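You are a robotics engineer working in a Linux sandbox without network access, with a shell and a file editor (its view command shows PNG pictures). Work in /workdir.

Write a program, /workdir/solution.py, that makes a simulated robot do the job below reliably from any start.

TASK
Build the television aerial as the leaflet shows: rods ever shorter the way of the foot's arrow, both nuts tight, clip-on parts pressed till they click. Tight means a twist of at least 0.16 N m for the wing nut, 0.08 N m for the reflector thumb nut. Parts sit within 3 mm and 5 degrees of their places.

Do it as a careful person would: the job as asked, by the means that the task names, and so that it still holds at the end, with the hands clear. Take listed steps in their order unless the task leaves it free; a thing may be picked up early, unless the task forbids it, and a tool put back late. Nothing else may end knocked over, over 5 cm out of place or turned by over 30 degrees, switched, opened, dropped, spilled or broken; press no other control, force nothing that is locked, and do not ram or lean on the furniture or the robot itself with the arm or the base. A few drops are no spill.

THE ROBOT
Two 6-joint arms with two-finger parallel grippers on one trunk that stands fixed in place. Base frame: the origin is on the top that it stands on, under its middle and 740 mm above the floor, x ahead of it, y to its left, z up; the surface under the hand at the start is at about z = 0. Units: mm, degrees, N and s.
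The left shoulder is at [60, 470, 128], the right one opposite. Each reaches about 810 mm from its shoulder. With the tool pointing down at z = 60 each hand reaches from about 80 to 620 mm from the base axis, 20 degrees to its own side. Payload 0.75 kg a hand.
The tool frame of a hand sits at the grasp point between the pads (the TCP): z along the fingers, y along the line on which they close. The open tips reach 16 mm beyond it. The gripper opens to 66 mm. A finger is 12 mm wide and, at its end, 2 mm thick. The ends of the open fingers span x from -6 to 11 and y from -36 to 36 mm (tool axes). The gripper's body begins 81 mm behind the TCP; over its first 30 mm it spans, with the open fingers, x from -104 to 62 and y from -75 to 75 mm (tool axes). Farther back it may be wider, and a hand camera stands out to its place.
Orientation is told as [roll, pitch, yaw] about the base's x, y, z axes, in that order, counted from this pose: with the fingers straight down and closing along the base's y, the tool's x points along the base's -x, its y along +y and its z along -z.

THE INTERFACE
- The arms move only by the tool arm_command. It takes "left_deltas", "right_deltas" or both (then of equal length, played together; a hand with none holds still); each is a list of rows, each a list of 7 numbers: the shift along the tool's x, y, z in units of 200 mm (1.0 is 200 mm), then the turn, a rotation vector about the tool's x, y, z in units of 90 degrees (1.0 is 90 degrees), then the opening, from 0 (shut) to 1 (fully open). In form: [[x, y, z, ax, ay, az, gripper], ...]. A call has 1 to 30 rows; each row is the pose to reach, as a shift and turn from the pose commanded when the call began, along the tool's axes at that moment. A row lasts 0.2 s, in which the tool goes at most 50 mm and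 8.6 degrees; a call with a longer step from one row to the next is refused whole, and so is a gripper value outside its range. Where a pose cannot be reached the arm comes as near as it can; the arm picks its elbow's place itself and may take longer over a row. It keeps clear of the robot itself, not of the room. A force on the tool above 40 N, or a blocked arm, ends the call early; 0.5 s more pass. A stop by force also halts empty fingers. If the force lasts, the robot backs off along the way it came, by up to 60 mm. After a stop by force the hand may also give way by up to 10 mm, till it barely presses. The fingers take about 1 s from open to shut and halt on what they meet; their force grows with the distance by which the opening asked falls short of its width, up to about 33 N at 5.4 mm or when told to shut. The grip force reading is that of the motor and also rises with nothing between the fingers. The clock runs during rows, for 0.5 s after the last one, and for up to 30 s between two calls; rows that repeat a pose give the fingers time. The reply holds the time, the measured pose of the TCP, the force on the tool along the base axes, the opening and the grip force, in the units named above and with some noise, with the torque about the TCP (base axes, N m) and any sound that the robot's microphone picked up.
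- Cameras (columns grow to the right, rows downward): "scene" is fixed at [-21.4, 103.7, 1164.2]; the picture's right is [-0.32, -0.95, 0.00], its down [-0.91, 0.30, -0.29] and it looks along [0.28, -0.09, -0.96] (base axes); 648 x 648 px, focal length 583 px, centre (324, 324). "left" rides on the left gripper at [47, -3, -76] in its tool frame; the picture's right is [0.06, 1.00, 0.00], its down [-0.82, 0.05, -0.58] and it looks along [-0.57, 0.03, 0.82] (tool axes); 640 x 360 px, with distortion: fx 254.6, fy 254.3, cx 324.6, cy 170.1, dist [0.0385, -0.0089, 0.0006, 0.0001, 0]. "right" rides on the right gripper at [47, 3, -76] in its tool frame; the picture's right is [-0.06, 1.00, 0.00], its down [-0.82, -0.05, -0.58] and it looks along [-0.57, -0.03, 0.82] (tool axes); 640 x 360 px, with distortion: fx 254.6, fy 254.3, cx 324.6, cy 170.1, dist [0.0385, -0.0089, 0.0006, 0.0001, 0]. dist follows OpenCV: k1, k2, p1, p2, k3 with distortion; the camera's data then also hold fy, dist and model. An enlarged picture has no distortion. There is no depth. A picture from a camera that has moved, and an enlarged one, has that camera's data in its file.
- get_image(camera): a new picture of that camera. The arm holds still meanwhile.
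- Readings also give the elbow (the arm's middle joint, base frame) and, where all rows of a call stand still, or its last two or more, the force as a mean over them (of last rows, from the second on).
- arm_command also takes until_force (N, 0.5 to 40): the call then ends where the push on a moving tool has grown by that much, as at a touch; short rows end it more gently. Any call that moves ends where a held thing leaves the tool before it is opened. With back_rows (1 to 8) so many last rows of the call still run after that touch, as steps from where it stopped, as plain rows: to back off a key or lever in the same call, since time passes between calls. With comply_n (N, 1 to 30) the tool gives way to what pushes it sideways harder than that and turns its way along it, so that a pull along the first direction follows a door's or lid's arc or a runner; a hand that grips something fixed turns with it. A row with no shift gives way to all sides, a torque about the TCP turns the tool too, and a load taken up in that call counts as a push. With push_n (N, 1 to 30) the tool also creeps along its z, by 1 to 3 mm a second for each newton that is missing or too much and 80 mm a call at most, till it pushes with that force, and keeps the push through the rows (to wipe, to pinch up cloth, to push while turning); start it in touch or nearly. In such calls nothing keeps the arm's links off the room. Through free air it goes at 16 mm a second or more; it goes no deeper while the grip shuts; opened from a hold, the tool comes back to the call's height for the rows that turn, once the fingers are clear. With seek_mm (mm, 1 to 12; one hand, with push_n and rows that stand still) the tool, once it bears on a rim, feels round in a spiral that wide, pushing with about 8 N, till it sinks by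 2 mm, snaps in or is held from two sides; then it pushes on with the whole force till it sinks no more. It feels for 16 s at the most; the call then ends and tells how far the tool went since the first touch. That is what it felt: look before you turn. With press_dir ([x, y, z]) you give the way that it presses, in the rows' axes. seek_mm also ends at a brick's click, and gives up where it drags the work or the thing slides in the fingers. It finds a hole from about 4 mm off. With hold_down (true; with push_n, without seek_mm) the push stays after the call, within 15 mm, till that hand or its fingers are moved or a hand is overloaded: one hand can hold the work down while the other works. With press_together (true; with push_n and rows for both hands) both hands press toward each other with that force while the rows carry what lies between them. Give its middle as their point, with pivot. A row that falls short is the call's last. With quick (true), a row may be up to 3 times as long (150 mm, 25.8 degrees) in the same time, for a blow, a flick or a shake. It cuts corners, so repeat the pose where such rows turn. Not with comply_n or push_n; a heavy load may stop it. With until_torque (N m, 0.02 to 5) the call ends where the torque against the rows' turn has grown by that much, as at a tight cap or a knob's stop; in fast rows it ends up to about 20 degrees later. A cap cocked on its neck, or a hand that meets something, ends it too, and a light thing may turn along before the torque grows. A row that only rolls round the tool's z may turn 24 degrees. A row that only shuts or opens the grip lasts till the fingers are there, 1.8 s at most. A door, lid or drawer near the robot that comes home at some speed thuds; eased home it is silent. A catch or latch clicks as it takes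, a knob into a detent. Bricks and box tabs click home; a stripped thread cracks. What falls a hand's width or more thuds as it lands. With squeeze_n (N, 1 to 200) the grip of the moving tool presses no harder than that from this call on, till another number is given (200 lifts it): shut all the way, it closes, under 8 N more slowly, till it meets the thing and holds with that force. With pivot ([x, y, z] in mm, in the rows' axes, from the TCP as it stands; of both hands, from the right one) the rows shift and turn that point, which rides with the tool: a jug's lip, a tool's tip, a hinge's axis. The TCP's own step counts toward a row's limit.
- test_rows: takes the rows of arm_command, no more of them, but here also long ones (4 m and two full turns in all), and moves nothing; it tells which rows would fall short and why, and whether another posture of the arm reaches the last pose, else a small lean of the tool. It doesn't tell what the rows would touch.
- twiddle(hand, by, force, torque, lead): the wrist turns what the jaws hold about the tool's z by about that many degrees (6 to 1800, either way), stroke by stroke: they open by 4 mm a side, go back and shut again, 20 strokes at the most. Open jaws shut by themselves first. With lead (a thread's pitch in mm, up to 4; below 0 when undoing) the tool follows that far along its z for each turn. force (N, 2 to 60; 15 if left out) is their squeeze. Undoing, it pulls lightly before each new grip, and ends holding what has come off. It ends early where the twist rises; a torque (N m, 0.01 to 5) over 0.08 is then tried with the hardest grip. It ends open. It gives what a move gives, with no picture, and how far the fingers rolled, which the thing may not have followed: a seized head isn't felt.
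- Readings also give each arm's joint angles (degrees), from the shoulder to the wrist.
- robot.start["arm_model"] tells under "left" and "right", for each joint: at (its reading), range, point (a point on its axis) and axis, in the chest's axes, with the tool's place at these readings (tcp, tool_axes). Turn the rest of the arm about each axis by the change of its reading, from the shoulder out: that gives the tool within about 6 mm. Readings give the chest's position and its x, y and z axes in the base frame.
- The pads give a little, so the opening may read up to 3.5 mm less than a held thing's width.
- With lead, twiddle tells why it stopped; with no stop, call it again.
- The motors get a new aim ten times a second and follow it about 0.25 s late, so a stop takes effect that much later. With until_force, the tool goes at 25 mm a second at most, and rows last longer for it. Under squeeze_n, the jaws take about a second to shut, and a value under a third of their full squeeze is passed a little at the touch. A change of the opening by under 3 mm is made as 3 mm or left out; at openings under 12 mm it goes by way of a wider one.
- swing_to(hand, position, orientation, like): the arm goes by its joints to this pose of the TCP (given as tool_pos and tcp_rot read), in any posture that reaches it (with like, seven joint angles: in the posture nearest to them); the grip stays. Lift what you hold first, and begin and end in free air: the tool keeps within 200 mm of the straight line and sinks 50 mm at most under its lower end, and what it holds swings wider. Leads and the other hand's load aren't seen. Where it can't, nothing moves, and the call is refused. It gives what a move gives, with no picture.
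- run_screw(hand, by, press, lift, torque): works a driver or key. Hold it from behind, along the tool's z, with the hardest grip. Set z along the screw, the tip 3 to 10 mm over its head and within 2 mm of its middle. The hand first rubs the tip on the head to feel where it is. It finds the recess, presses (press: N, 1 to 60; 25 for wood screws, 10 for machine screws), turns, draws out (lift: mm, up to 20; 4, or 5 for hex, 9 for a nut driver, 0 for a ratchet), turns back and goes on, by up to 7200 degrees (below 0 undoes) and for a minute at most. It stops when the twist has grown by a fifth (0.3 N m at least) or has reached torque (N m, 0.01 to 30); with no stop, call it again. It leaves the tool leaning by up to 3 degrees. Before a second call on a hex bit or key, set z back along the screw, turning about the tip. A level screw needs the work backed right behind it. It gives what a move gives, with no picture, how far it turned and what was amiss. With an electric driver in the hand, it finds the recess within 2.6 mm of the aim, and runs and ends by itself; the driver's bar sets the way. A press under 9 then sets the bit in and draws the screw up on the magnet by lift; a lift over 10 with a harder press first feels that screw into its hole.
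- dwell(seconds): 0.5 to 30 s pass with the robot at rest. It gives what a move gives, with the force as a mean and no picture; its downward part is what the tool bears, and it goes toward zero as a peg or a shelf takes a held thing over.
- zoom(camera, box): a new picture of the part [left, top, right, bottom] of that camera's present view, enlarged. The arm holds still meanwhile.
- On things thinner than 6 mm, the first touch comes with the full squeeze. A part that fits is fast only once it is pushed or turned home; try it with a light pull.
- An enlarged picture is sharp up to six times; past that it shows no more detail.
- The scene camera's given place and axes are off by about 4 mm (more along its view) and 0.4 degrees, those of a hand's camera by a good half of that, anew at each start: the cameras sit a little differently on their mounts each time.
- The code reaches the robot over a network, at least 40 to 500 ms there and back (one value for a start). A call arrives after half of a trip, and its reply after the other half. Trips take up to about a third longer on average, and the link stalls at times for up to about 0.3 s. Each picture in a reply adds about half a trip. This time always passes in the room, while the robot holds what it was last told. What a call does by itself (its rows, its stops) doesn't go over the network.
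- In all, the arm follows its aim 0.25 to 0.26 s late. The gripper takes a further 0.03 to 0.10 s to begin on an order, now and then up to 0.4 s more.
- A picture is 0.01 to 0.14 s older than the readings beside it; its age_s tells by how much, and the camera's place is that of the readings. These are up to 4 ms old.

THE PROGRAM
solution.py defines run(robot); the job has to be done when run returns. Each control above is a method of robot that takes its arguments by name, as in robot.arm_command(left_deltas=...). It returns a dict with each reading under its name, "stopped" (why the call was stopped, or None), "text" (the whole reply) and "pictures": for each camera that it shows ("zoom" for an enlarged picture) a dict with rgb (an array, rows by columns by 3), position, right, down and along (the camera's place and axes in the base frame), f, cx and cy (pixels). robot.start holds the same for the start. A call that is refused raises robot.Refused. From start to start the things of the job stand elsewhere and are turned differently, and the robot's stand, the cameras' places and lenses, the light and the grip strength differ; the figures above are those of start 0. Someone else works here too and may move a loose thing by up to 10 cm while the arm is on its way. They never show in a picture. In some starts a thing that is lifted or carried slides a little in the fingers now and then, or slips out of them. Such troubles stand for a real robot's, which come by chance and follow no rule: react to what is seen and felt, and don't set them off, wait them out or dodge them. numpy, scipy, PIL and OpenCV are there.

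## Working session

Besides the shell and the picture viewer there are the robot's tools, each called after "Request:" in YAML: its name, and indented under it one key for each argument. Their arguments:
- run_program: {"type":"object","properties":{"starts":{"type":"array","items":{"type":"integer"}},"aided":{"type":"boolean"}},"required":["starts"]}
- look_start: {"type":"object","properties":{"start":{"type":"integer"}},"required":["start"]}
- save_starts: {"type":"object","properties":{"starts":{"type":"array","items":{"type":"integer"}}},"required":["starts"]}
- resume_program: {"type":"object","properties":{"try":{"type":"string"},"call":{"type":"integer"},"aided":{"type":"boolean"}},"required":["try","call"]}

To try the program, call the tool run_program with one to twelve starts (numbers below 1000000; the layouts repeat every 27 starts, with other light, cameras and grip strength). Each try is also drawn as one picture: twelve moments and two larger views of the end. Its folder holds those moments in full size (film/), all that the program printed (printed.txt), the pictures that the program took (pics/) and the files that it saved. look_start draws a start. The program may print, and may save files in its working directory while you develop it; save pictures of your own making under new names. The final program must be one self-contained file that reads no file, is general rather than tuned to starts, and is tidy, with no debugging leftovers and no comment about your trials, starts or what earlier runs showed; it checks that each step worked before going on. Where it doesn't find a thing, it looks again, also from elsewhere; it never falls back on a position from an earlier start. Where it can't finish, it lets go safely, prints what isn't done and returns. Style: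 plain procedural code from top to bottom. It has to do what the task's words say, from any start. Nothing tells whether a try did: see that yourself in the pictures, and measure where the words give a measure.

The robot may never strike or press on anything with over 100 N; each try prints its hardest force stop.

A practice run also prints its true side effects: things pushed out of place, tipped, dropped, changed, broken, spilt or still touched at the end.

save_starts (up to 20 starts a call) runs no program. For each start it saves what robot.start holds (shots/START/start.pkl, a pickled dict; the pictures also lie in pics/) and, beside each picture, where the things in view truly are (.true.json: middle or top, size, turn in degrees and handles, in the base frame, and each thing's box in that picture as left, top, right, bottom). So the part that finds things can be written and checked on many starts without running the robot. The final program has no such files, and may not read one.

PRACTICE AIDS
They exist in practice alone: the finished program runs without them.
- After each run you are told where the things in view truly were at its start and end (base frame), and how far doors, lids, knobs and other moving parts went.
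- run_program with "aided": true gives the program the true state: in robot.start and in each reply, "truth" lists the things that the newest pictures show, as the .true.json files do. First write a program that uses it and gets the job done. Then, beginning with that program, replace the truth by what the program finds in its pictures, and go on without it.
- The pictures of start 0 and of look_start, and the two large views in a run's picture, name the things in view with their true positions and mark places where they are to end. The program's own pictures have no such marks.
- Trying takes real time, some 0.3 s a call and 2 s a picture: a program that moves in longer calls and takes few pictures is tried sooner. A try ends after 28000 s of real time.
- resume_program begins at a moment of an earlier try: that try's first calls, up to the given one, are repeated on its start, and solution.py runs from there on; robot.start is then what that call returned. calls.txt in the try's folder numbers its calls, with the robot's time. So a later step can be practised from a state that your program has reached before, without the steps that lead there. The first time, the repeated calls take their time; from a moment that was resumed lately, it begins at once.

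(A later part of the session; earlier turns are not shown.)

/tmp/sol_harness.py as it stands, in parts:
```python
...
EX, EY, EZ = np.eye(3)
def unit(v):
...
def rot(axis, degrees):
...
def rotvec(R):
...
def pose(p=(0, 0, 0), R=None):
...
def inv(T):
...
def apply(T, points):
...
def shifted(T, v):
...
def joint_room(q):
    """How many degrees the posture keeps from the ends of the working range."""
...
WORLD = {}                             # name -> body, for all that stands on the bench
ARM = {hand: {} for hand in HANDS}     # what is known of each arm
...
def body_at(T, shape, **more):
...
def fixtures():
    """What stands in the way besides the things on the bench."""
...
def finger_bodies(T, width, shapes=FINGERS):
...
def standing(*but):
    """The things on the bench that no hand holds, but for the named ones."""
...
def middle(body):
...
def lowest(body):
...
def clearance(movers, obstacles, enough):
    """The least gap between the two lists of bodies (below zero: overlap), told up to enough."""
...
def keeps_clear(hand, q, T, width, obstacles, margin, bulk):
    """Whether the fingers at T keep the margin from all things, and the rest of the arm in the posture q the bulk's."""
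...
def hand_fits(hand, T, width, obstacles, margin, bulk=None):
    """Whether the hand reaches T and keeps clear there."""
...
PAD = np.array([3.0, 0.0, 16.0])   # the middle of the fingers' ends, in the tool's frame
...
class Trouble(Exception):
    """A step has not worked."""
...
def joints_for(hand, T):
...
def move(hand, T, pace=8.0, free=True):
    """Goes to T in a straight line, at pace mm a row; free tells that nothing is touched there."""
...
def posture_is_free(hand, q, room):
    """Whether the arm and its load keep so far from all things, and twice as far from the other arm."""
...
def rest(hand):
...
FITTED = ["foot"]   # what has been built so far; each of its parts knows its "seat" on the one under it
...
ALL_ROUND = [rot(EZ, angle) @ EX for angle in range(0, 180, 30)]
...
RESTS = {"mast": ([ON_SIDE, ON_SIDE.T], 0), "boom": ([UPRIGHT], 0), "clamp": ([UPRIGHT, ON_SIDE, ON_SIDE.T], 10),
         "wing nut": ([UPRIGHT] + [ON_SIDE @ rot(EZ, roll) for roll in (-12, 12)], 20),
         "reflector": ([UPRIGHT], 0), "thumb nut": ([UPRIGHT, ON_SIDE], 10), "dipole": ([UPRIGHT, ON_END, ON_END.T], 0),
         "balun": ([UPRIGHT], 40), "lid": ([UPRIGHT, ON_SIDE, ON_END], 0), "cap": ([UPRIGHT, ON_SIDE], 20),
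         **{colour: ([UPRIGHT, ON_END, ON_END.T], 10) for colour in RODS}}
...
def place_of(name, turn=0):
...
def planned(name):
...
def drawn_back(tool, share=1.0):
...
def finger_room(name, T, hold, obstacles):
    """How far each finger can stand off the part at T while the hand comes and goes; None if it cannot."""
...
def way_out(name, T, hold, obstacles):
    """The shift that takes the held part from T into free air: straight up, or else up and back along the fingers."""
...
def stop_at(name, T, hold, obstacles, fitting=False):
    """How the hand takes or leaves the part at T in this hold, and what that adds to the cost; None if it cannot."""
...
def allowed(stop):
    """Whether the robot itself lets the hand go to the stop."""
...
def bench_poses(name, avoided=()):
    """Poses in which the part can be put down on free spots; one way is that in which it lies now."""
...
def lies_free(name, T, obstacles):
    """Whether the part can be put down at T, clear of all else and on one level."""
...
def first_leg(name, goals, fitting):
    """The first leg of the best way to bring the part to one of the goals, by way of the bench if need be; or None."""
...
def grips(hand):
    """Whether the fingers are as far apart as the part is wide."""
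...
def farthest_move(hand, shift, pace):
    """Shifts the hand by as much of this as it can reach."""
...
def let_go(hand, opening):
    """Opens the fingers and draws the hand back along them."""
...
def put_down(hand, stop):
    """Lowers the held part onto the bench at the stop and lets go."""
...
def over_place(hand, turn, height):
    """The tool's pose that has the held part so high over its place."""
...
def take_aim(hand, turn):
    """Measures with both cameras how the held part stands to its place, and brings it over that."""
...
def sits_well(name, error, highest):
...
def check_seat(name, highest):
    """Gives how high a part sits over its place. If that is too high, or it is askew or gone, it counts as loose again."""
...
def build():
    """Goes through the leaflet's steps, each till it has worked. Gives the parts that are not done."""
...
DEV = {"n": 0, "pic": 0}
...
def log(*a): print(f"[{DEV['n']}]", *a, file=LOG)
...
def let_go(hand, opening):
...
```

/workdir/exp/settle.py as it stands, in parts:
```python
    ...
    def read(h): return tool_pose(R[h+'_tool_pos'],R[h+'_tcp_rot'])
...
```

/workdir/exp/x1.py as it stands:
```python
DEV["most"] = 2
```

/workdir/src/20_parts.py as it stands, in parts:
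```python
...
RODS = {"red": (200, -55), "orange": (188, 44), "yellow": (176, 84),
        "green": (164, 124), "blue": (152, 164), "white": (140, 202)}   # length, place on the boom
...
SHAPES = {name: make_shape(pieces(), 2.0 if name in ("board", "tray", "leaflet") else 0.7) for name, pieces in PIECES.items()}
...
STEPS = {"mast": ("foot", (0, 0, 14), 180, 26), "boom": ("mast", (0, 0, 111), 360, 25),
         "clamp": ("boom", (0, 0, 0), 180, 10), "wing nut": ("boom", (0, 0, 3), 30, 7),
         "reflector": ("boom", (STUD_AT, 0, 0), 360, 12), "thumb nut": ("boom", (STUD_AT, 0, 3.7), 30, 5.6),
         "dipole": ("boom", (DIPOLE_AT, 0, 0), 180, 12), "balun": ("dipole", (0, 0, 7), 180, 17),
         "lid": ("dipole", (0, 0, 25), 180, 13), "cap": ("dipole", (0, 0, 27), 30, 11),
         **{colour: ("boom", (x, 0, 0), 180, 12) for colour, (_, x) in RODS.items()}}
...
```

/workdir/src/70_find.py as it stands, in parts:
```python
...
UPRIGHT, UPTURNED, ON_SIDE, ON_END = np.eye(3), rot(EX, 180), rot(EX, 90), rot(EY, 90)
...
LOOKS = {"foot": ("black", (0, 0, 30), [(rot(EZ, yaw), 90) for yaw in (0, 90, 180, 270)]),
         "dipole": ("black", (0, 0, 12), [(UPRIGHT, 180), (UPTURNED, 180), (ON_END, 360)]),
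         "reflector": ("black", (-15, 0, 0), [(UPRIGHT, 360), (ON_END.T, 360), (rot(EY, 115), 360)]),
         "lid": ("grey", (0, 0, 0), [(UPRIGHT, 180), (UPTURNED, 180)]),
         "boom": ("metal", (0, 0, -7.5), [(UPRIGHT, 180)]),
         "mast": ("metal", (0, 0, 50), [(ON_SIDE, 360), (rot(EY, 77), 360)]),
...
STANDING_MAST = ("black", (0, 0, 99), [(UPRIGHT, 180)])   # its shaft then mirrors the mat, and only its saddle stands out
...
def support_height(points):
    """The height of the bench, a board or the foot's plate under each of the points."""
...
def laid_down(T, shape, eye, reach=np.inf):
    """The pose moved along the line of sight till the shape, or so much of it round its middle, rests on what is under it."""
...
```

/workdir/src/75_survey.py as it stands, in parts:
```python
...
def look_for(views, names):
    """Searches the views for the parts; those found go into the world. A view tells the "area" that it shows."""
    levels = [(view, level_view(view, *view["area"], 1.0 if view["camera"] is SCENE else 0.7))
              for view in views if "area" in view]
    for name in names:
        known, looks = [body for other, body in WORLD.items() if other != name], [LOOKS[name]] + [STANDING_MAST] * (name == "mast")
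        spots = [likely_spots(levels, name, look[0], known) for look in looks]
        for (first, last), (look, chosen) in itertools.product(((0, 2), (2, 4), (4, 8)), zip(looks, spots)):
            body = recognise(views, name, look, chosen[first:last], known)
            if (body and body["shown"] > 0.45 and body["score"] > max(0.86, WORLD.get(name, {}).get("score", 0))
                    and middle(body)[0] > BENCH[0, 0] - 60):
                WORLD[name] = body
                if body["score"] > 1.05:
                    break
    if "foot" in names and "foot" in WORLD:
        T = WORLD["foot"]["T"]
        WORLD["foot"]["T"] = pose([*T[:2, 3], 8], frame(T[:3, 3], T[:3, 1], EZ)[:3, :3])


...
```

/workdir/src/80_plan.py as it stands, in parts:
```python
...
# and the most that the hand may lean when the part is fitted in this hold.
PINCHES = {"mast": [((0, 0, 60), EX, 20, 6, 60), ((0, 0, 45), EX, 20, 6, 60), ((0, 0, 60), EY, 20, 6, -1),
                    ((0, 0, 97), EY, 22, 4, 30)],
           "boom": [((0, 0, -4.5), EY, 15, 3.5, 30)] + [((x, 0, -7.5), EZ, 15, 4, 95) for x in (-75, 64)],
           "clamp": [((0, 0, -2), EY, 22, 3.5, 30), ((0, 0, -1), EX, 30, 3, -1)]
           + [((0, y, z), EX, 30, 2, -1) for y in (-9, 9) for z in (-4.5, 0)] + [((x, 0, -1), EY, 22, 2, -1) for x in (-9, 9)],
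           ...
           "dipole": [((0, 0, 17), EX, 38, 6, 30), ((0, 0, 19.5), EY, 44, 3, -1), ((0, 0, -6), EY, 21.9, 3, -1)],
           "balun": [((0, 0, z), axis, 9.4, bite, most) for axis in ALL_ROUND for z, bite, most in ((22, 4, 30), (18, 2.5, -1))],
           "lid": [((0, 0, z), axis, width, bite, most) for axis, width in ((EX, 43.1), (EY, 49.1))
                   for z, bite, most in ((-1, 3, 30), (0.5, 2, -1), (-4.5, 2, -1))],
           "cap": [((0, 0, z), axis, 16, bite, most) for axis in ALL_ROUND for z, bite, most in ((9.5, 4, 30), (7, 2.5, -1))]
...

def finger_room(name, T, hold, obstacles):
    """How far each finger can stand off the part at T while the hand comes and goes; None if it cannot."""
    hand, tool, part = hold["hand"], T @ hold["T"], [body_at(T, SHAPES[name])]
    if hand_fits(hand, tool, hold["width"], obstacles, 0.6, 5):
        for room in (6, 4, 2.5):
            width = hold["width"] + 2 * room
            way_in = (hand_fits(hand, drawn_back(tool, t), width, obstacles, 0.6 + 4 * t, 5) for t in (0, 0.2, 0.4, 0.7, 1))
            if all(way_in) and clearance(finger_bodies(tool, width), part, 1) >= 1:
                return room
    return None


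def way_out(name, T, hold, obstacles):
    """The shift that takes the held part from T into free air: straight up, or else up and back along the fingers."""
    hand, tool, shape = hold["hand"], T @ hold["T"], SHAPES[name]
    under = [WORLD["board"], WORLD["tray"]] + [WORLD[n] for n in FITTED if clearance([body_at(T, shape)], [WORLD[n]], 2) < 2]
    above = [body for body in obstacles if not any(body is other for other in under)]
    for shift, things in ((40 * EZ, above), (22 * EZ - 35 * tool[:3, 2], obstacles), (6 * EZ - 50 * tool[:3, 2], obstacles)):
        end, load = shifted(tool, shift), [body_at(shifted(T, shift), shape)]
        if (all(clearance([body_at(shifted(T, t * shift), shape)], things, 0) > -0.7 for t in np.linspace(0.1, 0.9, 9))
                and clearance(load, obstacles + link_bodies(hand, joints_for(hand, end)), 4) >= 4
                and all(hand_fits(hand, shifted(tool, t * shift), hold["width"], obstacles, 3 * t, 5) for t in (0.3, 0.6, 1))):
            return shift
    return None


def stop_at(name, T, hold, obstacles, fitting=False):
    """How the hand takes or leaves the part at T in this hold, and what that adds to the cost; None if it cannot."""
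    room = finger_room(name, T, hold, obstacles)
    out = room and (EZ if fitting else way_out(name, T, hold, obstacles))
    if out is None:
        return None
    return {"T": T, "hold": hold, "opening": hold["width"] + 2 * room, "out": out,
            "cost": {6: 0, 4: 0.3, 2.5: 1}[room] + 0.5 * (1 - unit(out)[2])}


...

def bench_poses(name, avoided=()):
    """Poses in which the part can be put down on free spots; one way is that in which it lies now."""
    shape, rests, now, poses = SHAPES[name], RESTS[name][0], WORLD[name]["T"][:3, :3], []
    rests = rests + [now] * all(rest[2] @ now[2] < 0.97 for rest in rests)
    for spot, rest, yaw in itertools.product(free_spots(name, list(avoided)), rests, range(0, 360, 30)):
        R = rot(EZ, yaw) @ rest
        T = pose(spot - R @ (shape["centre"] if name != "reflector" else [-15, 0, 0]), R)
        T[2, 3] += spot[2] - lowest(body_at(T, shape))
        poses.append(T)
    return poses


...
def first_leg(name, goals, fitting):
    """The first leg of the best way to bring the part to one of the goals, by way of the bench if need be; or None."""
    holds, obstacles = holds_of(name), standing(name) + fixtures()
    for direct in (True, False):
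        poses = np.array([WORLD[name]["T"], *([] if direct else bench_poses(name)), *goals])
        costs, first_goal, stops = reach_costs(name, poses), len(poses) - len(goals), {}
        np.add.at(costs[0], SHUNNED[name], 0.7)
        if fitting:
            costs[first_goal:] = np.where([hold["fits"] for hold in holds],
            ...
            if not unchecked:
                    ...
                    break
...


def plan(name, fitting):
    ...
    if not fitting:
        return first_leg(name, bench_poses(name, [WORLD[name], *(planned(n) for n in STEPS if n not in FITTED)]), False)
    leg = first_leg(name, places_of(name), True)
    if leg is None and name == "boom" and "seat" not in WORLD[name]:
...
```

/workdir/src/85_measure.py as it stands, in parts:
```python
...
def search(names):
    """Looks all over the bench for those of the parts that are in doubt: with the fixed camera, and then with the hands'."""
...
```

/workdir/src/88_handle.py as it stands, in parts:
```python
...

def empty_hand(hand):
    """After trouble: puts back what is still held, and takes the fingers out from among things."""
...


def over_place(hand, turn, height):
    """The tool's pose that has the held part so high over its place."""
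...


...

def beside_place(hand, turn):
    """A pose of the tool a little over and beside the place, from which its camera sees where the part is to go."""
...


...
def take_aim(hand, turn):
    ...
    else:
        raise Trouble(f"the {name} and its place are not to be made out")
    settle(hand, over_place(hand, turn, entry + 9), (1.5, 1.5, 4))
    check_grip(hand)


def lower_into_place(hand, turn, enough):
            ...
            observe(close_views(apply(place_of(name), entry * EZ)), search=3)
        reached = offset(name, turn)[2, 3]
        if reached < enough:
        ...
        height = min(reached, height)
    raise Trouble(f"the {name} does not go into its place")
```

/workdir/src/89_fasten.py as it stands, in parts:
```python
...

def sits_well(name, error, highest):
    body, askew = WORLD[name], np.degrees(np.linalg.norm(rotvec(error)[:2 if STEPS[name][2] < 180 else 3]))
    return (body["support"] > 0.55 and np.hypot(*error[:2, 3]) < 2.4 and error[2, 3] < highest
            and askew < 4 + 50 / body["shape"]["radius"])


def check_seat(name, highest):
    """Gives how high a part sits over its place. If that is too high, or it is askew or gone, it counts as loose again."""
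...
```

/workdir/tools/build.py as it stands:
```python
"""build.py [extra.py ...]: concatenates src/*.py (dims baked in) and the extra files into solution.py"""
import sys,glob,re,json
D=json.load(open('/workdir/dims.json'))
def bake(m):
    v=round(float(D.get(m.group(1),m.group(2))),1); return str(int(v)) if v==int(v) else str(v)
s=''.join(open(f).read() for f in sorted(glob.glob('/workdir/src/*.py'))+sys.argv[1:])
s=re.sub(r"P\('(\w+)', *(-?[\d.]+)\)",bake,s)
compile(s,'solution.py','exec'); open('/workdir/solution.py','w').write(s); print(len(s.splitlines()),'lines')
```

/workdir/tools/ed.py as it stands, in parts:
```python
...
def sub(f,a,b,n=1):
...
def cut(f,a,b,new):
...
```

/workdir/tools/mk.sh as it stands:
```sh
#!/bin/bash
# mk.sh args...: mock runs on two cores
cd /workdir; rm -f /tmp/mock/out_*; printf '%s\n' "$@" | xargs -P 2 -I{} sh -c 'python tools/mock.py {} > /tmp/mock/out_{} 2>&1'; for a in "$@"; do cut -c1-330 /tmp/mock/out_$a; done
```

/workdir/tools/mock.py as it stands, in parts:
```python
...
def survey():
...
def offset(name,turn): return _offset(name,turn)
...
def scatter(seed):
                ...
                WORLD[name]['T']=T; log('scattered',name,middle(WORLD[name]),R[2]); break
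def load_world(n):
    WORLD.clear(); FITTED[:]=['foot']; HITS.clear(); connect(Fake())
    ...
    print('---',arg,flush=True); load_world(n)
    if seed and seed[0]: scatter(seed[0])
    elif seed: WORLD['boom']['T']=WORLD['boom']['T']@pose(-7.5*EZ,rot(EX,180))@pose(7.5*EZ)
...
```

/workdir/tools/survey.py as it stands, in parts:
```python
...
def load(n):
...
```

```bash
cd /workdir && cp -r src /tmp/src_2035 && cat > /tmp/e1.py <<'EOF'
import sys; sys.path.insert(0,'tools')
from ed import *
sub('75_survey','''        known, looks = [body for other, body in WORLD.items() if other != name], [LOOKS[name]] + [STANDING_MAST] * (name == "mast")
''','''        known = [body for other, body in WORLD.items() if other != name]
        looks = [LOOKS[name]] + [STANDING_MAST] * (name == "mast")
''')
cut('80_plan','def finger_room(','def way_out(','''def finger_room(name, T, hold, obstacles):
    """How far each finger can stand off the part at T while the hand comes and goes, and what that costs; None if it cannot."""
    hand, tool, part = hold["hand"], T @ hold["T"], [body_at(T, SHAPES[name])]
    if hand_fits(hand, tool, hold["width"], obstacles, 0.6, 5):
        for room, spare, cost in ((6, 3, 0), (4, 3, 0.3), (3, 1.8, 1), (2.5, 0.6, 1.8)):
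            width = hold["width"] + 2 * room
            way_in = (hand_fits(hand, drawn_back(tool, t), width, obstacles, 0.6 + 4 * t, 5) for t in (0, 0.2, 0.4, 0.7, 1))
            if (clearance(finger_bodies(shifted(tool, (spare - 0.6) * EZ), width), obstacles, spare) >= spare
                    and all(way_in) and clearance(finger_bodies(tool, width), part, 1) >= 1):
                return room, cost
    return None


''')
sub('80_plan','''    return {"T": T, "hold": hold, "opening": hold["width"] + 2 * room, "out": out,
            "cost": {6: 0, 4: 0.3, 2.5: 1}[room] + 0.5 * (1 - unit(out)[2])}
''','''    return {"T": T, "hold": hold, "opening": hold["width"] + 2 * room[0], "out": out, "cost": room[1] + 0.5 * (1 - unit(out)[2])}
''')
sub('80_plan','''PINCHES = {"mast": [((0, 0, 60), EX, 20, 6, 60), ((0, 0, 45), EX, 20, 6, 60), ((0, 0, 60), EY, 20, 6, -1),
                    ((0, 0, 97), EY, 22, 4, 30)],
''','''PINCHES = {"mast": [((0, 0, 60), EX, 20, 6, 60), ((0, 0, 45), EX, 20, 6, 60), ((0, 0, 60), EY, 20, 6, -1),
                    ((0, 0, 97), EY, 22, 4, 30)] + [((x, 0, 97), EZ, 10, 4, -1) for x in (-24, 24)]
           + [((0, 0, z), axis, 20, bite, -1) for axis in (EX, EY) for z, bite in ((25, 6), (78, 6), (35, -1), (55, -1), (75, -1))],
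''')
sub('80_plan','''           "balun": [((0, 0, z), axis, 9.4, bite, most) for axis in ALL_ROUND for z, bite, most in ((22, 4, 30), (18, 2.5, -1))],
''','''           "balun": [((0, 0, z), axis, 9.4, bite, most) for axis in ALL_ROUND for z, bite, most in ((22, 4, 30), (18, 2.5, -1))]
           + [((0, 0, 0.9), EX, 31.2, 4, -1), ((0, 0, 0.9), EY, 37.1, 4, -1)],
''')
sub('80_plan','''def bench_poses(name, avoided=()):
    """Poses in which the part can be put down on free spots; one way is that in which it lies now."""
    shape, rests, now, poses = SHAPES[name], RESTS[name][0], WORLD[name]["T"][:3, :3], []
    rests = rests + [now] * all(rest[2] @ now[2] < 0.97 for rest in rests)
''','''def bench_poses(name, lying, avoided=()):
    """Poses in which the part can be put down on free spots; one way is that in which it has been lying."""
    shape, rests, poses = SHAPES[name], RESTS[name][0], []
    rests = rests + [lying[:3, :3]] * all(rest[2] @ lying[2, :3] < 0.97 for rest in rests)
''')
sub('80_plan','''        poses = np.array([WORLD[name]["T"], *([] if direct else bench_poses(name)), *goals])
''','''        poses = np.array([WORLD[name]["T"], *([] if direct else bench_poses(name, WORLD[name]["T"])), *goals])
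''')
sub('80_plan','''        return first_leg(name, bench_poses(name, [WORLD[name], *(planned(n) for n in STEPS if n not in FITTED)]), False)
''','''        avoided = [WORLD[name], *(planned(n) for n in STEPS if n not in FITTED)]
        return first_leg(name, bench_poses(name, WORLD[name]["T"], avoided), False)
''')
cut('88_handle','def empty_hand(','def over_place(','''def place_to_leave(hand):
    """Where to put down the held part as it sits in the fingers now: on a free spot, or else where it was taken."""
    arm, name = ARM[hand], ARM[hand]["held"]
    hold, obstacles = dict(arm["hold"], T=inv(arm["grip"])), standing() + fixtures()
    poses = np.array(bench_poses(name, arm["taken"]["T"]))
    tools = poses @ hold["T"]
    room = joint_room(joints_for(hand, tools))
    costs = tools[:, 2, 2] + 2 * np.abs(tools[:, 2, 1]) + 0.15 * np.maximum(12 - room, 0)
    stops = (stop_at(name, poses[i], hold, obstacles) for i in np.argsort(costs)[:60] if lies_free(name, poses[i], obstacles))
    return next((stop for stop in stops if stop and allowed(stop)), arm["taken"])


def empty_hand(hand):
    """After trouble: puts down what is still held, and takes the fingers out from among things."""
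    arm, name = ARM[hand], ARM[hand]["held"]
    if name and grips(hand) and not posture_is_free(hand, arm["q"], 4):
        farthest_move(hand, 35 * EZ, 4.0)
    if name and grips(hand):
        put_down(hand, place_to_leave(hand))
    elif name or arm["among"]:
        let_go(hand, max(arm["among"], arm["width"] + 4))
        if name:
            WORLD[name]["T"] = laid_down(WORLD[name]["T"], SHAPES[name], middle(WORLD[name]) + EZ)


''')
sub('88_handle','''def beside_place(''','''def askew(name, error, axes):
    """Whether the part is turned from its place, about its first two or all three axes, by more than the cameras may err."""
    return np.degrees(np.linalg.norm(rotvec(error)[:axes])) > 4 + 50 / SHAPES[name]["radius"]


def beside_place(''')
sub('88_handle','''        raise Trouble(f"the {name} and its place are not to be made out")
''','''        raise Trouble(f"the {name} and its place are not to be made out")
    seated = over_place(hand, turn, 3)
    if not keeps_clear(hand, joints_for(hand, seated), seated, ARM[hand]["width"], standing() + fixtures(), -1, 0):
        raise Trouble(f"the {name} has turned too far in the fingers")
''')
cut('88_handle','        reached = offset(name, turn)[2, 3]','    raise Trouble(f"the {name} does not go into','''        error = offset(name, turn)
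        reached, tipped = error[2, 3], askew(name, error, 2)
        if reached < enough:
            return
        if tipped or reached > height - 2.5:
            caught += 1 + tipped
            miss = (WORLD[name]["T"] - place_of(name))[:3, 3] * [1, 1, 0]
            drift = np.clip(drift + 0.4 * (miss - aside - drift), -1.2, 1.2)
            aside = 0.08 * caught * rot(EZ, 137.5 * caught) @ EX - drift
            if tipped or caught % 4 == 0 and reached > entry - 4:
                farthest_move(hand, (entry + 14 - reached) * EZ, 4.0)
                move(hand, beside_place(hand, turn), 4.0)
                take_aim(hand, turn)
                reached = height = entry
            else:
                move(hand, shifted(over_place(hand, turn, reached + 4), aside), 3.0)
        height = min(reached, height)
''')
cut('89_fasten','def sits_well(','def check_seat(','''def sits_well(name, error, highest):
    return (WORLD[name]["support"] > 0.55 and np.hypot(*error[:2, 3]) < 2.4 and error[2, 3] < highest
            and not askew(name, error, 2 if STEPS[name][2] < 180 else 3))


''')
EOF
python /tmp/e1.py && python tools/build.py && python /tmp/lint.py; cat tools/ed.py; grep -n "offset" runs/05[03]*/log.txt | awk '{ $1=""; print }' | python -c "
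import sys,re,numpy as np
from collections import defaultdict
d=defaultdict(list)
for l in sys.stdin:
    m=re.search(r'offset (.*?) \[(.*?)\] \[(.*?)\]',l)
    if m: d[m[1]].append(list(map(float,(m[2]+' '+m[3]).split())))
for k,v in d.items():
    v=np.array(v); t=np.hypot(v[:,3],v[:,4]); print(k,len(v),np.percentile(t,[50,90,99,100]).round(1))
"
```

```text
2783 lines
unused _
unused function run
no docstring: ['take_readings', 'connect']
keys never read: {'reflector', 'grey', 'brass', 'green', 'wood', 'metal', 'orange', 'lid', 'clamp', 'dark', 'red', 'balun', 'blue', 'black', 'cap', 'white', 'mixed', 'dipole', 'yellow'}
import os
def _p(f): return f if os.path.exists(f) else f'/workdir/src/{f}.py'
def sub(f,a,b,n=1):
    f=_p(f); s=open(f).read(); assert a in s,(f,a); open(f,'w').write(s.replace(a,b) if n==0 else s.replace(a,b,n))
def cut(f,a,b,new):
    f=_p(f); s=open(f).read(); i=s.index(a); j=s.index(b,i) if b else len(s); open(f,'w').write(s[:i]+new+s[j:])
mast 128 [0.3 0.4 0.8 0.9]
boom 100 [0.1 0.4 0.7 0.9]
clamp 50 [0.5 1.  1.2 1.2]
wing nut 52 [0.7 2.5 8.6 9.6]
reflector 66 [0.2 1.1 5.  7.2]
thumb nut 42 [0.5 0.6 1.7 1.7]
dipole 44 [0.2 0.5 0.7 0.7]
balun 108 [0.3 1.2 7.9 8.2]
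lid 56 [0.2 0.5 0.7 0.9]
cap 42 [0.4 2.1 3.1 3.3]
red 54 [0.2 0.6 1.5 1.6]
orange 54 [0.2 0.4 0.9 1.1]
yellow 56 [0.2 0.5 0.7 0.8]
green 56 [0.2 0.4 1.2 1.4]
blue 54 [0.2 0.5 1.  1.5]
white 56 [0.2 0.4 0.7 0.9]
```

```bash
cd /workdir && ls shots/3 shots/3/pics; python - <<'EOF'
import json,glob
f=glob.glob('/workdir/shots/3/pics/*scene*.true.json')[0]
d=json.load(open(f)); print(type(d)); print(json.dumps(d)[:2500])
EOF
sed -n 1,75p src/70_find.py
```

```text
shots/3:
pics
start.pkl

shots/3/pics:
000_left.json
000_left.png
000_left.true.json
000_right.json
000_right.png
000_right.true.json
000_scene.json
000_scene.png
000_scene.true.json
<class 'dict'>
{"time_s": 0.0, "things": [{"name": "aerial boom", "centre": [205.0, 20.0, 20.0], "size": [420.0, 15.0, 24.0], "yaw": -90.0, "tilt": 0, "foot_top_z": [8.0, 33.0], "box": [248, 283, 402, 421]}, {"name": "boom clamp", "centre": [266.0, -428.0, 9.0], "size": [30.0, 22.0, 11.0], "yaw": 156.0, "tilt": 24, "foot_top_z": [0.0, 19.0], "box": [446, 197, 461, 211]}, {"name": "reflector grid", "centre": [432.0, 458.0, 58.0], "size": [50.0, 250.0, 100.0], "yaw": 72.0, "tilt": 0, "foot_top_z": [8.0, 108.0], "box": [62, 341, 118, 466]}, {"name": "balun board", "centre": [380.0, 265.0, 24.0], "size": [31.0, 37.0, 31.0], "yaw": -14.0, "tilt": 0, "foot_top_z": [8.0, 39.0]}, {"name": "aerial mast", "centre": [180.0, 304.0, 19.0], "size": [64.0, 22.0, 121.0], "yaw": 167.0, "tilt": 89, "foot_top_z": [7.0, 30.0], "box": [205, 433, 260, 478]}, {"name": "wing nut", "centre": [503.0, -283.0, 15.0], "size": [36.0, 14.0, 17.0], "yaw": 176.0, "tilt": 90, "foot_top_z": [8.0, 22.0], "box": [329, 168, 341, 180]}, {"name": "red aerial rod", "centre": [407.0, -335.0, 15.0], "size": [14.0, 200.0, 25.0], "yaw": -3.0, "tilt": 90, "foot_top_z": [8.0, 22.0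], "box": [348, 159, 410, 213]}, {"name": "orange aerial rod", "centre": [385.0, -225.0, 21.0], "size": [14.0, 188.0, 25.0], "yaw": -90.0, "tilt": 0, "foot_top_z": [8.0, 33.0], "box": [324, 191, 384, 248]}, {"name": "yellow aerial rod", "centre": [385.0, -400.0, 21.0], "size": [14.0, 176.0, 25.0], "yaw": -90.0, "tilt": 0, "foot_top_z": [8.0, 33.0], "box": [402, 171, 438, 199]}, {"name": "green aerial rod", "centre": [385.0, -295.0, 21.0], "size": [14.0, 164.0, 25.0], "yaw": -90.0, "tilt": 0, "foot_top_z": [8.0, 33.0], "box": [351, 178, 403, 226]}, {"name": "blue aerial rod", "centre": [385.0, -365.0, 21.0], "size": [14.0, 152.0, 25.0], "yaw": -90.0, "tilt": 0, "foot_top_z": [8.0, 33.0], "box": [375, 161, 423, 205]}, {"name": "white aerial rod", "centre": [385.0, -260.0, 21.0], "size": [14.0, 140.0, 25.0], "yaw": -90.0, "tilt": 0, "foot_top_z": [8.0, 33.0], "box": [343, 189, 388, 231]}, {"name": "reflector thumb nut", "centre": [219.0, -351.0, 15.0], "size": [16.0, 16.0, 14.0], "yaw": -18.0, "tilt": 0, "foot_top_z": [8.0, 22.0], "box": [441, 233, 450, 241]}, {"name": "dipole loop", "centre": [360.0, 350.0, 26.0], "size": [38.0, 232.0, 36.0], "yaw": -90.0, "tilt": 0, "foot_top_z": [8.0, 44.0], "box": [117, 358, 169, 420]}, {"name": "grey dipole lid", "centre": [271.0, 258.0, 13.0], "size": [43.0, 49.0, 10.0], "yaw": -124.0, "tilt": 0, "foot_to


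# ---------------------------------------------------------------- finding things whose place is not known
# A colour is a range of log(red / green), log(blue / green) and log brightness, in the light that makes the mat MAT.

MAT = np.array([-0.33, -0.14, 0.0], np.float32)
COLOURS = {"metal": ((-0.15, 0.05), (-0.12, 0.05), (-0.25, 2)), "grey": ((-0.08, 0.02), (-0.04, 0.04), (-0.15, 0.9)),
           "white": ((-0.08, 0.05), (-0.1, 0.03), (0.2, 2)), "black": ((-0.12, 0.05), (-0.06, 0.06), (-3, -0.35)),
           "dark": ((-0.1, 0.05), (-0.05, 0.08), (-3, -0.1)), "red": ((0.6, 2), (-0.25, 0.05), (-0.8, 0.4)),
           "orange": ((0.33, 0.8), (-1.1, -0.43), (-0.5, 0.5)), "yellow": ((-0.03, 0.2), (-2, -0.68), (-0.35, 0.7)),
           "green": ((-1.1, -0.5), (-0.8, -0.35), (-0.7, 0.3)), "blue": ((-0.7, -0.25), (0.38, 0.9), (-0.7, 0.3)),
           "brass": ((-0.15, 0.3), (-1.1, -0.56), (-0.9, 0.8)), "board": ((-0.5, -0.28), (-0.55, -0.3), (-0.8, -0.17)),
           "mat": ((-0.4, -0.26), (-0.18, -0.1), (-0.35, 0.3)), "wood": ((0.05, 0.25), (-0.42, -0.22), (-0.5, 0.4)),
           "mixed": ((-0.5, 0.7), (-1, 0.1), (-2, 0.3))}
LABELS = {colour: i + 1 for i, colour in enumerate(COLOURS)}
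LIGHT = {}   # camera -> how it shows the mat

UPRIGHT, UPTURNED, ON_SIDE, ON_END = np.eye(3), rot(EX, 180), rot(EX, 90), rot(EY, 90)
# For each part, in the order of the search: the colour and the point to look for, and the ways in which it may lie,
# each with the turn about the vertical after which it looks the same again.
LOOKS = {"foot": ("black", (0, 0, 30), [(rot(EZ, yaw), 90) for yaw in (0, 90, 180, 270)]),
         "dipole": ("black", (0, 0, 12), [(UPRIGHT, 180), (UPTURNED, 180), (ON_END, 360)]),
         "reflector": ("black", (-15, 0, 0), [(UPRIGHT, 360), (ON_END.T, 360), (rot(EY, 115), 360)]),
         "lid": ("grey", (0, 0, 0), [(UPRIGHT, 180), (UPTURNED, 180)]),
         "boom": ("metal", (0, 0, -7.5), [(UPRIGHT, 180)]),
         "mast": ("metal", (0, 0, 50), [(ON_SIDE, 360), (rot(EY, 77), 360)]),
         **{colour: (colour, (0, 0, 2), [(UPRIGHT, 180), (ON_END, 360), (rot(EY, 120), 360), (UPTURNED, 180)])
            for colour in RODS},
         "balun": ("board", (0, 0, 2), [(UPRIGHT, 180), (rot(EX, 120), 360), (rot(EY, 116), 360)]),
         "clamp": ("metal", (0, 0, 0), [(UPRIGHT, 180), (UPTURNED, 180), (ON_SIDE, 360), (ON_END, 360)]),
         "wing nut": ("metal", (0, 0, 7), [(ON_SIDE, 360), (UPRIGHT, 180), (UPTURNED, 180), (rot(EX, 124), 360)]),
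         "thumb nut": ("brass", (0, 0, 8), [(UPRIGHT, 1), (UPTURNED, 1), (ON_SIDE, 360)]),
         "cap": ("red", (0, 0, 8), [(UPRIGHT, 1), (UPTURNED, 1), (ON_SIDE, 360)])}
STANDING_MAST = ("black", (0, 0, 99), [(UPRIGHT, 180)])   # its shaft then mirrors the mat, and only its saddle stands out
PLATES = ("mat", "dark", "wood")   # colours of faces on which things may lie


def tints(image):
    red, green, blue = np.moveaxis(np.log(image + 12), -1, 0)
    return np.stack([red - green, blue - green, np.log(image.mean(-1) + 12)], -1)


def likeness(tint, colour):
    low, high = np.array(COLOURS[colour], np.float32).T
    beyond = np.maximum(np.maximum(low - tint, tint - high), 0) / np.array([0.07, 0.07, 0.18], np.float32)
    return 1 / (1 + np.sum(beyond * beyond, -1)) ** 1.5


def in_front(corners):
    """The corners of what is left of a convex solid when all that is not well in front of the camera is cut off."""
    front, behind = corners[corners[:, 2] >= 20, None], corners[corners[:, 2] < 20]
    cuts = front + (behind - front) * (front[..., 2:] - 20) / (front - behind)[..., 2:]
    return np.vstack([front[:, 0], cuts.reshape(-1, 3)])


def paint(view, bodies, skip=()):
    """A picture of the bodies in which each pixel holds the label of its colour."""
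    canvas, back = np.zeros(view["size"][::-1], np.uint8), inv(view["camera"]["T"])
    for body in bodies:
        for solid in sorted(body["shape"]["solids"], key=lambda s: -s["size"]):
            corners = in_front(apply(back @ body["T"], solid["corners"]))
            if len(corners) and solid["colour"] not in skip:
                hull = cv2.convexHull(np.int32(16 * np.clip(project(view, corners), -3e4, 3e4)))
                cv2.fillConvexPoly(canvas, hull, LABELS[solid["colour"]], shift=4)
    return canvas


def light_of(view):
    """How the view shows the mat; where too little of it is in sight, as that camera last did."""
    name, tint = view["camera"].get("hand", "scene"), tints(view["image"][::5, ::5])
    if "board" in WORLD:
        mat = paint(view, [*WORLD.values(), *blind(view)])[::5, ::5] == LABELS["mat"]
        if mat.sum() > 400:
            LIGHT[name] = np.median(tint[mat], 0)
    green = tint[..., 0] + tint[..., 1]
```

```bash
cd /workdir && python - <<'EOF'
import json,glob,numpy as np
from collections import defaultdict
D=defaultdict(list)
for n in range(27):
    seen={}
    for f in glob.glob(f'/workdir/shots/{n}/pics/*.true.json'):
        for t in json.load(open(f))['things']: seen[t['name']]=t
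    foot=[t for k,t in seen.items() if 'foot' in k]
    y0=foot[0]['centre'][1] if foot else None
    print(n,foot and (foot[0]['centre'],foot[0]['yaw']),end='; ')
    for k,t in seen.items():
        if 'centre' in t and y0 is not None: D[k].append((n,t['centre'][0],t['centre'][1]-y0,t['centre'][2],t['yaw'],t['tilt']))
print()
for k,v in D.items():
    if 'rod' in k and 'red' not in k: continue
    print(k,' '.join(f"({a[1]:.0f},{a[2]:.0f}|{a[5]:.0f})" for a in v))
EOF
```

```text
0 []; 1 ([365.0, 30.0, 28.0], -90.0); 2 []; 3 []; 4 []; 5 []; 6 []; 7 ([365.0, -70.0, 28.0], -90.0); 8 ([365.0, 30.0, 28.0], -90.0); 9 []; 10 []; 11 []; 12 []; 13 []; 14 []; 15 []; 16 []; 17 []; 18 []; 19 []; 20 []; 21 []; 22 []; 23 []; 24 []; 25 []; 26 []; 
aerial boom (205,-10|0) (233,-52|0) (242,62|0)
boom clamp (113,-323|0) (135,-238|0) (229,-224|0)
reflector grid (388,388|0) (360,395|0) (317,404|0)
balun board (400,255|0) (415,245|0) (370,248|0)
aerial mast (168,277|83) (202,362|89) (151,274|86)
wing nut (213,-427|90) (249,-304|90) (237,-333|90)
red aerial rod (385,-360|0) (356,-357|90) (385,-360|0)
reflector thumb nut (273,-299|0) (194,-302|0) (198,-490|90)
dipole loop (360,320|0) (387,315|0) (360,320|0)
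grey dipole lid (315,255|0) (328,230|0) (315,255|0)
aerial foot (365,0|0) (365,0|0) (365,0|0)
```

```bash
cd /workdir && cat > /tmp/dist.py <<'EOF'
import sys; sys.argv=['x']
exec(open('/workdir/tools/mock.py').read().split("if __name__")[0])
from collections import defaultdict
D=defaultdict(list)
for n in range(27):
    try: load_world(n)
    except Exception as e: print(n,'none',e); continue
    f=WORLD['foot']['T']; print(n,f[:2,3].round(),np.degrees(np.arctan2(f[1,0],f[0,0])).round(),WORLD['board']['T'][:2,3].round(),np.degrees(np.arctan2(WORLD['board']['T'][1,0],WORLD['board']['T'][0,0])).round(),end=' | ')
    for k in STEPS:
        if k in WORLD: m=middle(WORLD[k]); D[k].append((m[0],m[1]-f[1,3],np.degrees(np.arccos(WORLD[k]['T'][2,2]))))
print()
for k,v in D.items():
    if k in RODS and k!='red': continue
    print(k,' '.join(f"({a[0]:.0f},{a[1]:.0f}|{a[2]:.0f})" for a in v))
EOF
python /tmp/dist.py
```

```text
0 [365.  34.] -90.0 [339.  34.] -90.0 | 1 [367.  31.] -90.0 [341.  31.] -90.0 | 2 [366.  36.] -90.0 [340.  35.] -90.0 | 3 [368.  24.] -91.0 [342.  25.] -90.0 | 4 [362.  27.] -90.0 [336.  27.] -90.0 | 5 [369. -74.] -90.0 [344. -75.] -90.0 | 6 [367. -76.] -90.0 [341. -76.] -90.0 | 7 [366. -73.] -90.0 [340. -72.] -90.0 | 8 [368.  31.] -90.0 [342.  31.] -90.0 | 9 [366. -67.] -90.0 [341. -67.] -90.0 | 10 [363.  30.] -90.0 [337.  29.] -90.0 | 11 [ 377. -181.] -90.0 [ 352. -182.] -90.0 | 12 [366.  31.] -90.0 [340.  31.] -90.0 | 13 [371.  28.] -90.0 [345.  29.] -90.0 | 14 [369. -74.] -90.0 [344. -74.] -90.0 | 15 [368.  27.] -90.0 [342.  27.] -90.0 | 16 [368.  28.] -90.0 [342.  27.] -90.0 | 17 [365.  35.] -90.0 [339.  35.] -90.0 | 18 [371. -68.] -90.0 [345. -68.] -90.0 | 19 [367.  39.] -89.0 [341.  39.] -90.0 | 20 [372. 127.] -90.0 [346. 127.] -90.0 | 21 [367.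 143.] -90.0 [342. 142.] -90.0 | 22 none [Errno 2] No such file or directory: '/workdir/worlds/world22.pkl'
23 none [Errno 2] No such file or directory: '/workdir/worlds/world23.pkl'
24 none [Errno 2] No such file or directory: '/workdir/worlds/world24.pkl'
25 [369.  34.] -90.0 [343.  33.] -90.0 | 26 none [Errno 2] No such file or directory: '/workdir/worlds/world26.pkl'

mast (149,282|86) (170,277|83) (145,275|97) (183,277|89) (139,289|96) (196,330|89) (134,267|83) (202,363|89) (154,274|86) (205,341|89) (171,311|90) (196,314|89) (121,234|95) (144,253|86) (153,307|84) (207,304|89) (129,267|87) (177,252|90) (146,255|86) (151,258|97) (224,225|89) (196,251|89) (227,254|1)
boom (103,-107|8) (205,-9|4) (151,-75|90) (207,-8|1) (176,-30|2) (209,-11|2) (207,-10|10) (233,-52|0) (245,62|9) (206,-10|9) (133,-158|5) (144,-40|4) (205,-10|2) (223,-12|2) (208,-10|2) (198,178|0) (174,-63|2) (205,-9|9) (233,-21|8) (207,-10|10) (212,-9|11) (207,-10|9) (208,-11|2)
clamp (158,-376|16) (112,-322|0) (94,-313|2) (165,-187|84) (118,-256|2) (85,-271|1) (261,-253|2) (135,-237|2) (231,-224|0) (194,-461|23) (227,-465|9) (131,-473|5) (246,-457|17) (164,-267|89) (224,-457|23) (62,-215|3) (142,-347|2) (89,-212|2) (253,-269|0) (131,-222|1) (22,-292|3) (162,-211|17) (79,-304|1)
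wing nut (229,-403|89) (211,-427|92) (261,-309|91) (504,-314|89) (175,-392|80) (241,-315|95) (176,-302|86) (249,-303|94) (239,-333|93) (256,-304|97) (247,-373|90) (222,-423|89) (260,-287|90) (198,-417|91) (269,-406|105) (202,-284|87) (240,-437|90) (178,-396|88) (173,-302|87) (228,-281|91) (467,-442|89) (163,-347|88) (250,-373|89)
reflector (408,427|0) (390,388|0) (359,394|0) (436,429|0) (471,386|0) (363,394|0) (362,395|0) (361,397|1) (320,404|0) (360,395|0) (313,434|0) (375,395|0) (359,395|0) (365,397|0) (407,386|1) (360,395|0) (362,397|0) (404,419|0) (366,395|0) (451,414|0) (369,396|0) (424,379|0) (321,394|0)
thumb nut (177,-337|0) (272,-299|0) (157,-357|90) (219,-379|1) (169,-328|1) (177,-296|6) (218,-314|2) (194,-302|2) (199,-491|90) (509,-308|2) (228,-407|2) (294,-391|1) (182,-364|1) (269,-367|1) (190,-353|2) (177,-420|2) (187,-431|2) (215,-276|2) (227,-449|2) (251,-440|1) (183,-393|2) (232,-433|3) (163,-329|1)
dipole (357,320|0) (362,320|0) (359,319|0) (363,322|0) (358,321|0) (363,319|1) (362,320|0) (387,317|0) (363,320|0) (360,319|1) (358,320|0) (375,319|1) (359,320|1) (365,322|0) (364,321|0) (360,320|0) (362,322|1) (359,321|0) (366,320|0) (359,321|0) (368,321|0) (362,319|0) (362,320|0)
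balun (398,256|0) (402,255|1) (447,233|1) (383,237|1) (518,320|14) (411,239|1) (407,238|1) (416,246|2) (373,248|0) (523,252|10) (269,214|1) (488,234|0) (411,236|2) (450,464|17) (524,257|15) (401,255|1) (526,346|14) (427,262|2) (389,264|1) (436,222|2) (526,294|22) (408,236|1) (402,255|1)
lid (296,227|0) (316,255|1) (314,254|0) (274,230|1) (388,256|0) (318,254|0) (283,214|0) (329,231|1) (318,255|0) (315,255|1) (333,242|0) (288,229|0) (334,230|0) (385,239|1) (330,238|0) (316,255|1) (340,229|1) (314,256|1) (315,235|0) (315,255|1) (348,246|1) (295,229|1) (344,246|1)
cap (467,278|2) (510,265|2) (264,224|1) (502,325|4) (478,269|0) (489,250|2) (521,340|1) (546,283|1) (452,250|1) (319,466|88) (454,226|1) (467,465|89) (526,300|87) (497,242|2) (419,223|1) (521,364|89) (500,291|2) (477,244|1) (441,274|1) (488,257|2) (393,448|9) (420,469|88) (436,463|90)
red (385,-360|0) (384,-360|0) (224,-365|91) (407,-365|92) (379,-360|1) (389,-361|1) (257,-394|89) (356,-356|88) (386,-361|0) (386,-361|0) (382,-361|1) (394,-361|0) (386,-360|1) (196,-313|90) (388,-360|0) (389,-361|0) (386,-360|1) (383,-360|0) (389,-361|0) (388,-360|0) (389,-360|0) (386,-361|1) (454,-355|89)
```

```bash
cd /workdir && python - <<'EOF'
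import sys; sys.path.insert(0,'tools')
from ed import *
sub('/workdir/tools/mock.py','def load_world(n):','''def settled(name,T):
    from scipy.optimize import minimize
    P=SHAPES[name]['probes']; c=SHAPES[name]['centre'] if name!='reflector' else np.array([-25,0,25.])
    def at(x):
        R=cv2.Rodrigues(np.radians([x[0],x[1],0.]))[0]@T[:3,:3]; U=pose(apply(T,c)-R@c,R); p=apply(U,P); U[2,3]+=(support_height(p)-p[:,2]).max(); return U
    r=minimize(lambda x: apply(at(x),c)[2],[0,0],method='Nelder-Mead',options=dict(initial_simplex=[[0,0],[2,0],[0,2]],xatol=.2,fatol=.02))
    return at(r.x if r.fun<apply(at([0,0]),c)[2]-.1 else [0,0])
def synth(n,seed):
    dice=np.random.default_rng(seed); pool={k:[] for k in STEPS}
    for m in [*range(22),25]:
        load_world(m)
        for k in STEPS:
            if k in WORLD: pool[k].append(inv(WORLD['board']['T'])@WORLD[k]['T'])
    load_world(n); B=WORLD['board']['T']
    for k in STEPS: WORLD.pop(k,None)
    for k in ['boom','reflector','dipole',*RODS,'mast','lid','balun','cap','clamp','wing nut','thumb nut']:
        for i in range(2000):
            T=B@pool[k][dice.integers(len(pool[k]))]; m=apply(T,SHAPES[k]['centre'])
            big=k in('boom','reflector','dipole',*RODS); onrest=(k in RODS or k in('dipole','reflector'))
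            moved=i>20 or dice.random()<(.3 if big else .85)
            if moved:
                if k in RODS and dice.random()<.6: T=pose(m,rot(EZ,dice.uniform(0,360))@ON_END)@pose(-SHAPES[k]['centre'])
                T=settled(k,pose(m+np.r_[dice.normal(size=2)*45,0],rot(EZ,dice.normal()*25 if big else dice.uniform(0,360)))@pose(-m)@T)
            b=body_at(T,SHAPES[k]); p=apply(T,SHAPES[k]['probes'])
            if clearance([b],standing('board','tray')+fixtures(),4)>=(4 if moved else 0) and (not moved or clearance([body_at(shifted(T,EZ),SHAPES[k])],[WORLD['board']],1)>0 and m[0]<550 and 20<middle(b)[0]<550 and lowest(b)<9):
                WORLD[k]=b; log('placed',k,middle(b),T[2,:3]); break
def load_world(n):''')
sub('/workdir/tools/mock.py',"    if seed and seed[0]: scatter(seed[0])","    if seed and seed[0]>=100: synth(n,seed[0])\n    elif seed and seed[0]: scatter(seed[0])")
EOF
tools/mk.sh 21 20 25 2 0:100 5:101
```

```text
--- 21
calls 880 cpu 97 picks 25 aside ['boom'] nowhere [] explored 1 hits {('left', None, 'board', 'pick_up'): -2.7}
--- 20
calls 829 cpu 81 picks 23 aside [] nowhere [] explored 0 hits {}
--- 25
calls 893 cpu 110 picks 25 aside ['blue', 'yellow'] nowhere [] explored 2 hits {}
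--- 2
calls 754 cpu 94 picks 20 aside [] nowhere [] explored 0 hits {}
--- 0:100
calls 790 cpu 117 picks 21 aside ['dipole'] nowhere [] explored 0 hits {('left', None, 'board', 'pick_up'): -2.6}
--- 5:101
calls 902 cpu 120 picks 25 aside ['red', 'white', 'green'] nowhere [] explored 3 hits {}
```

```bash
cd /workdir && grep -n "mast" /tmp/mock/log21.txt | cut -c1-220 | head -20; grep -n "pick_up" /tmp/mock/log0:100.txt | cut -c1-160 | head -30
```

```text
1:[0] > do_step mast 0
2:[0] > inspect mast
4:[4] > put_aside boom ('mast',)
14:[33] > inspect mast
16:[37] > plan mast True
18:[37] > pick_up mast left w10/22 at [209. 453.  17.] lean 1 up 0.0 out 40 q18
21:[53] > inspect mast
23:[58] > plan mast True
25:[58] > pick_up mast left w20/32 at [230. -60.  19.] lean 40 up 0.0 out 40 q14
27:[86] > press left mast
31:[94]   SEAT mast False [0. 0. 0.] [0. 0. 0.] 1.00
22:[4] > pick_up mast left w20/32 at [ 78. 326.  10.] lean 29 up 0.0 out 40 q35
34:[47] > pick_up boom left w15/27 at [204.  23.  22.] lean 9 up 1.0 out 40 q39
43:[84] > pick_up clamp right w22/34 at [ 264. -176.   16.] lean 20 up 1.0 out 40 q13
52:[121] > pick_up wing nut right w35.5/44 at [ 233. -245.   18.] lean 32 up -0.5 out 40 q29
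59:[142] > pick_up wing nut left w35.5/48 at [207. 116.  15.] lean 11 up 0.0 out 40 q32
66:[162] > pick_up wing nut left w13.8/26 at [200. 120.   8.] lean 0 up 1.0 out 40 q43
85:[227] > pick_up dipole left w44/56 at [407. 389.  20.] lean 0 up 1.0 out 40 q36
94:[256] > pick_up reflector left w12/24 at [467. 418.  20.] lean 0 up 1.0 out 40 q50
103:[291] > pick_up thumb nut right w16.1/28 at [ 201. -258.    8.] lean 2 up 1.0 out 40 q26
110:[311] > pick_up thumb nut left w16.1/28 at [230.   0.   8.] lean 10 up 1.0 out 40 q31
126:[369] > pick_up dipole left w38/50 at [140. -15.  12.] lean 0 up 1.0 out 40 q34
138:[410] > pick_up balun left w9.4/21 at [500. 345.   8.] lean 0 up 1.0 out 40 q41
147:[448] > pick_up lid left w49.1/61 at [342. 300.  15.] lean 10 up 1.0 out 40 q39
159:[486] > pick_up cap left w16/28 at [209. 264.   8.] lean 20 up 1.0 out 55 q21
174:[539] > pick_up red right w14/26 at [ 385. -326.   21.] lean 1 up 1.0 out 40 q50
181:[562] > pick_up red left w14/26 at [200.   0.  20.] lean 0 up 1.0 out 40 q34
193:[599] > pick_up orange right w14/22 at [ 385. -221.   21.] lean 10 up 1.0 out 57 q43
205:[640] > pick_up yellow right w14/26 at [ 385. -396.   21.] lean 0 up 1.0 out 40 q47
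217:[677] > pick_up green right w14/26 at [ 385. -291.   21.] lean 0 up 1.0 out 40 q51
229:[717] > pick_up blue right w14/26 at [ 385. -361.   21.] lean 0 up 1.0 out 40 q48
241:[754] > pick_up white right w14/26 at [ 384. -257.   21.] lean 10 up 1.0 out 56 q46
```

```bash
cd /workdir && cat > /tmp/dbg.py <<'EOF'
import sys; sys.argv=['x']
exec(open('/workdir/tools/mock.py').read().split("if __name__")[0])
import traceback
class H(dict):
    def __setitem__(s,k,v):
        f=sys._getframe(1); st=[(x.name,x.lineno) for x in traceback.extract_stack() if x.name in('pick_up','settle','move','travel','let_go')]
        print(k,f.f_locals['c'].round(1),st,[round(float(clearance([m],[f.f_locals['b']],5)),1) for m in f.f_locals['mine']],apply(f.f_locals['mine'][2]['T'],PAD).round(1),ARM[k[0]]['width']); dict.__setitem__(s,k,v)
HITS=H()
LOG=open('/tmp/mock/logdbg.txt','w'); DEV.update(n=0,most=3,last='mast')
load_world(21); survey(); WORLD['foot']['group']='aerial'
try: build()
except KeyboardInterrupt: pass
load_world(0); synth(0,100); survey(); WORLD['foot']['group']='aerial'; DEV['last']='balun'
try: build()
except KeyboardInterrupt: pass
EOF
python /tmp/dbg.py; grep -n "def pick_up" src/88_handle.py
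```

```text
('left', None, 'board', 'pick_up') -2.6 [('pick_up', 50), ('move', 158)] [0.6, -2.6, 5.0, 5.0, 5.0] [196.9 121.5   7.9] 47.5
26:def pick_up(name, stop):
```

```bash
cd /workdir && ls resume.txt 2>/dev/null; python tools/build.py exp/harness.py exp/x1.py
```

```text
2930 lines
```

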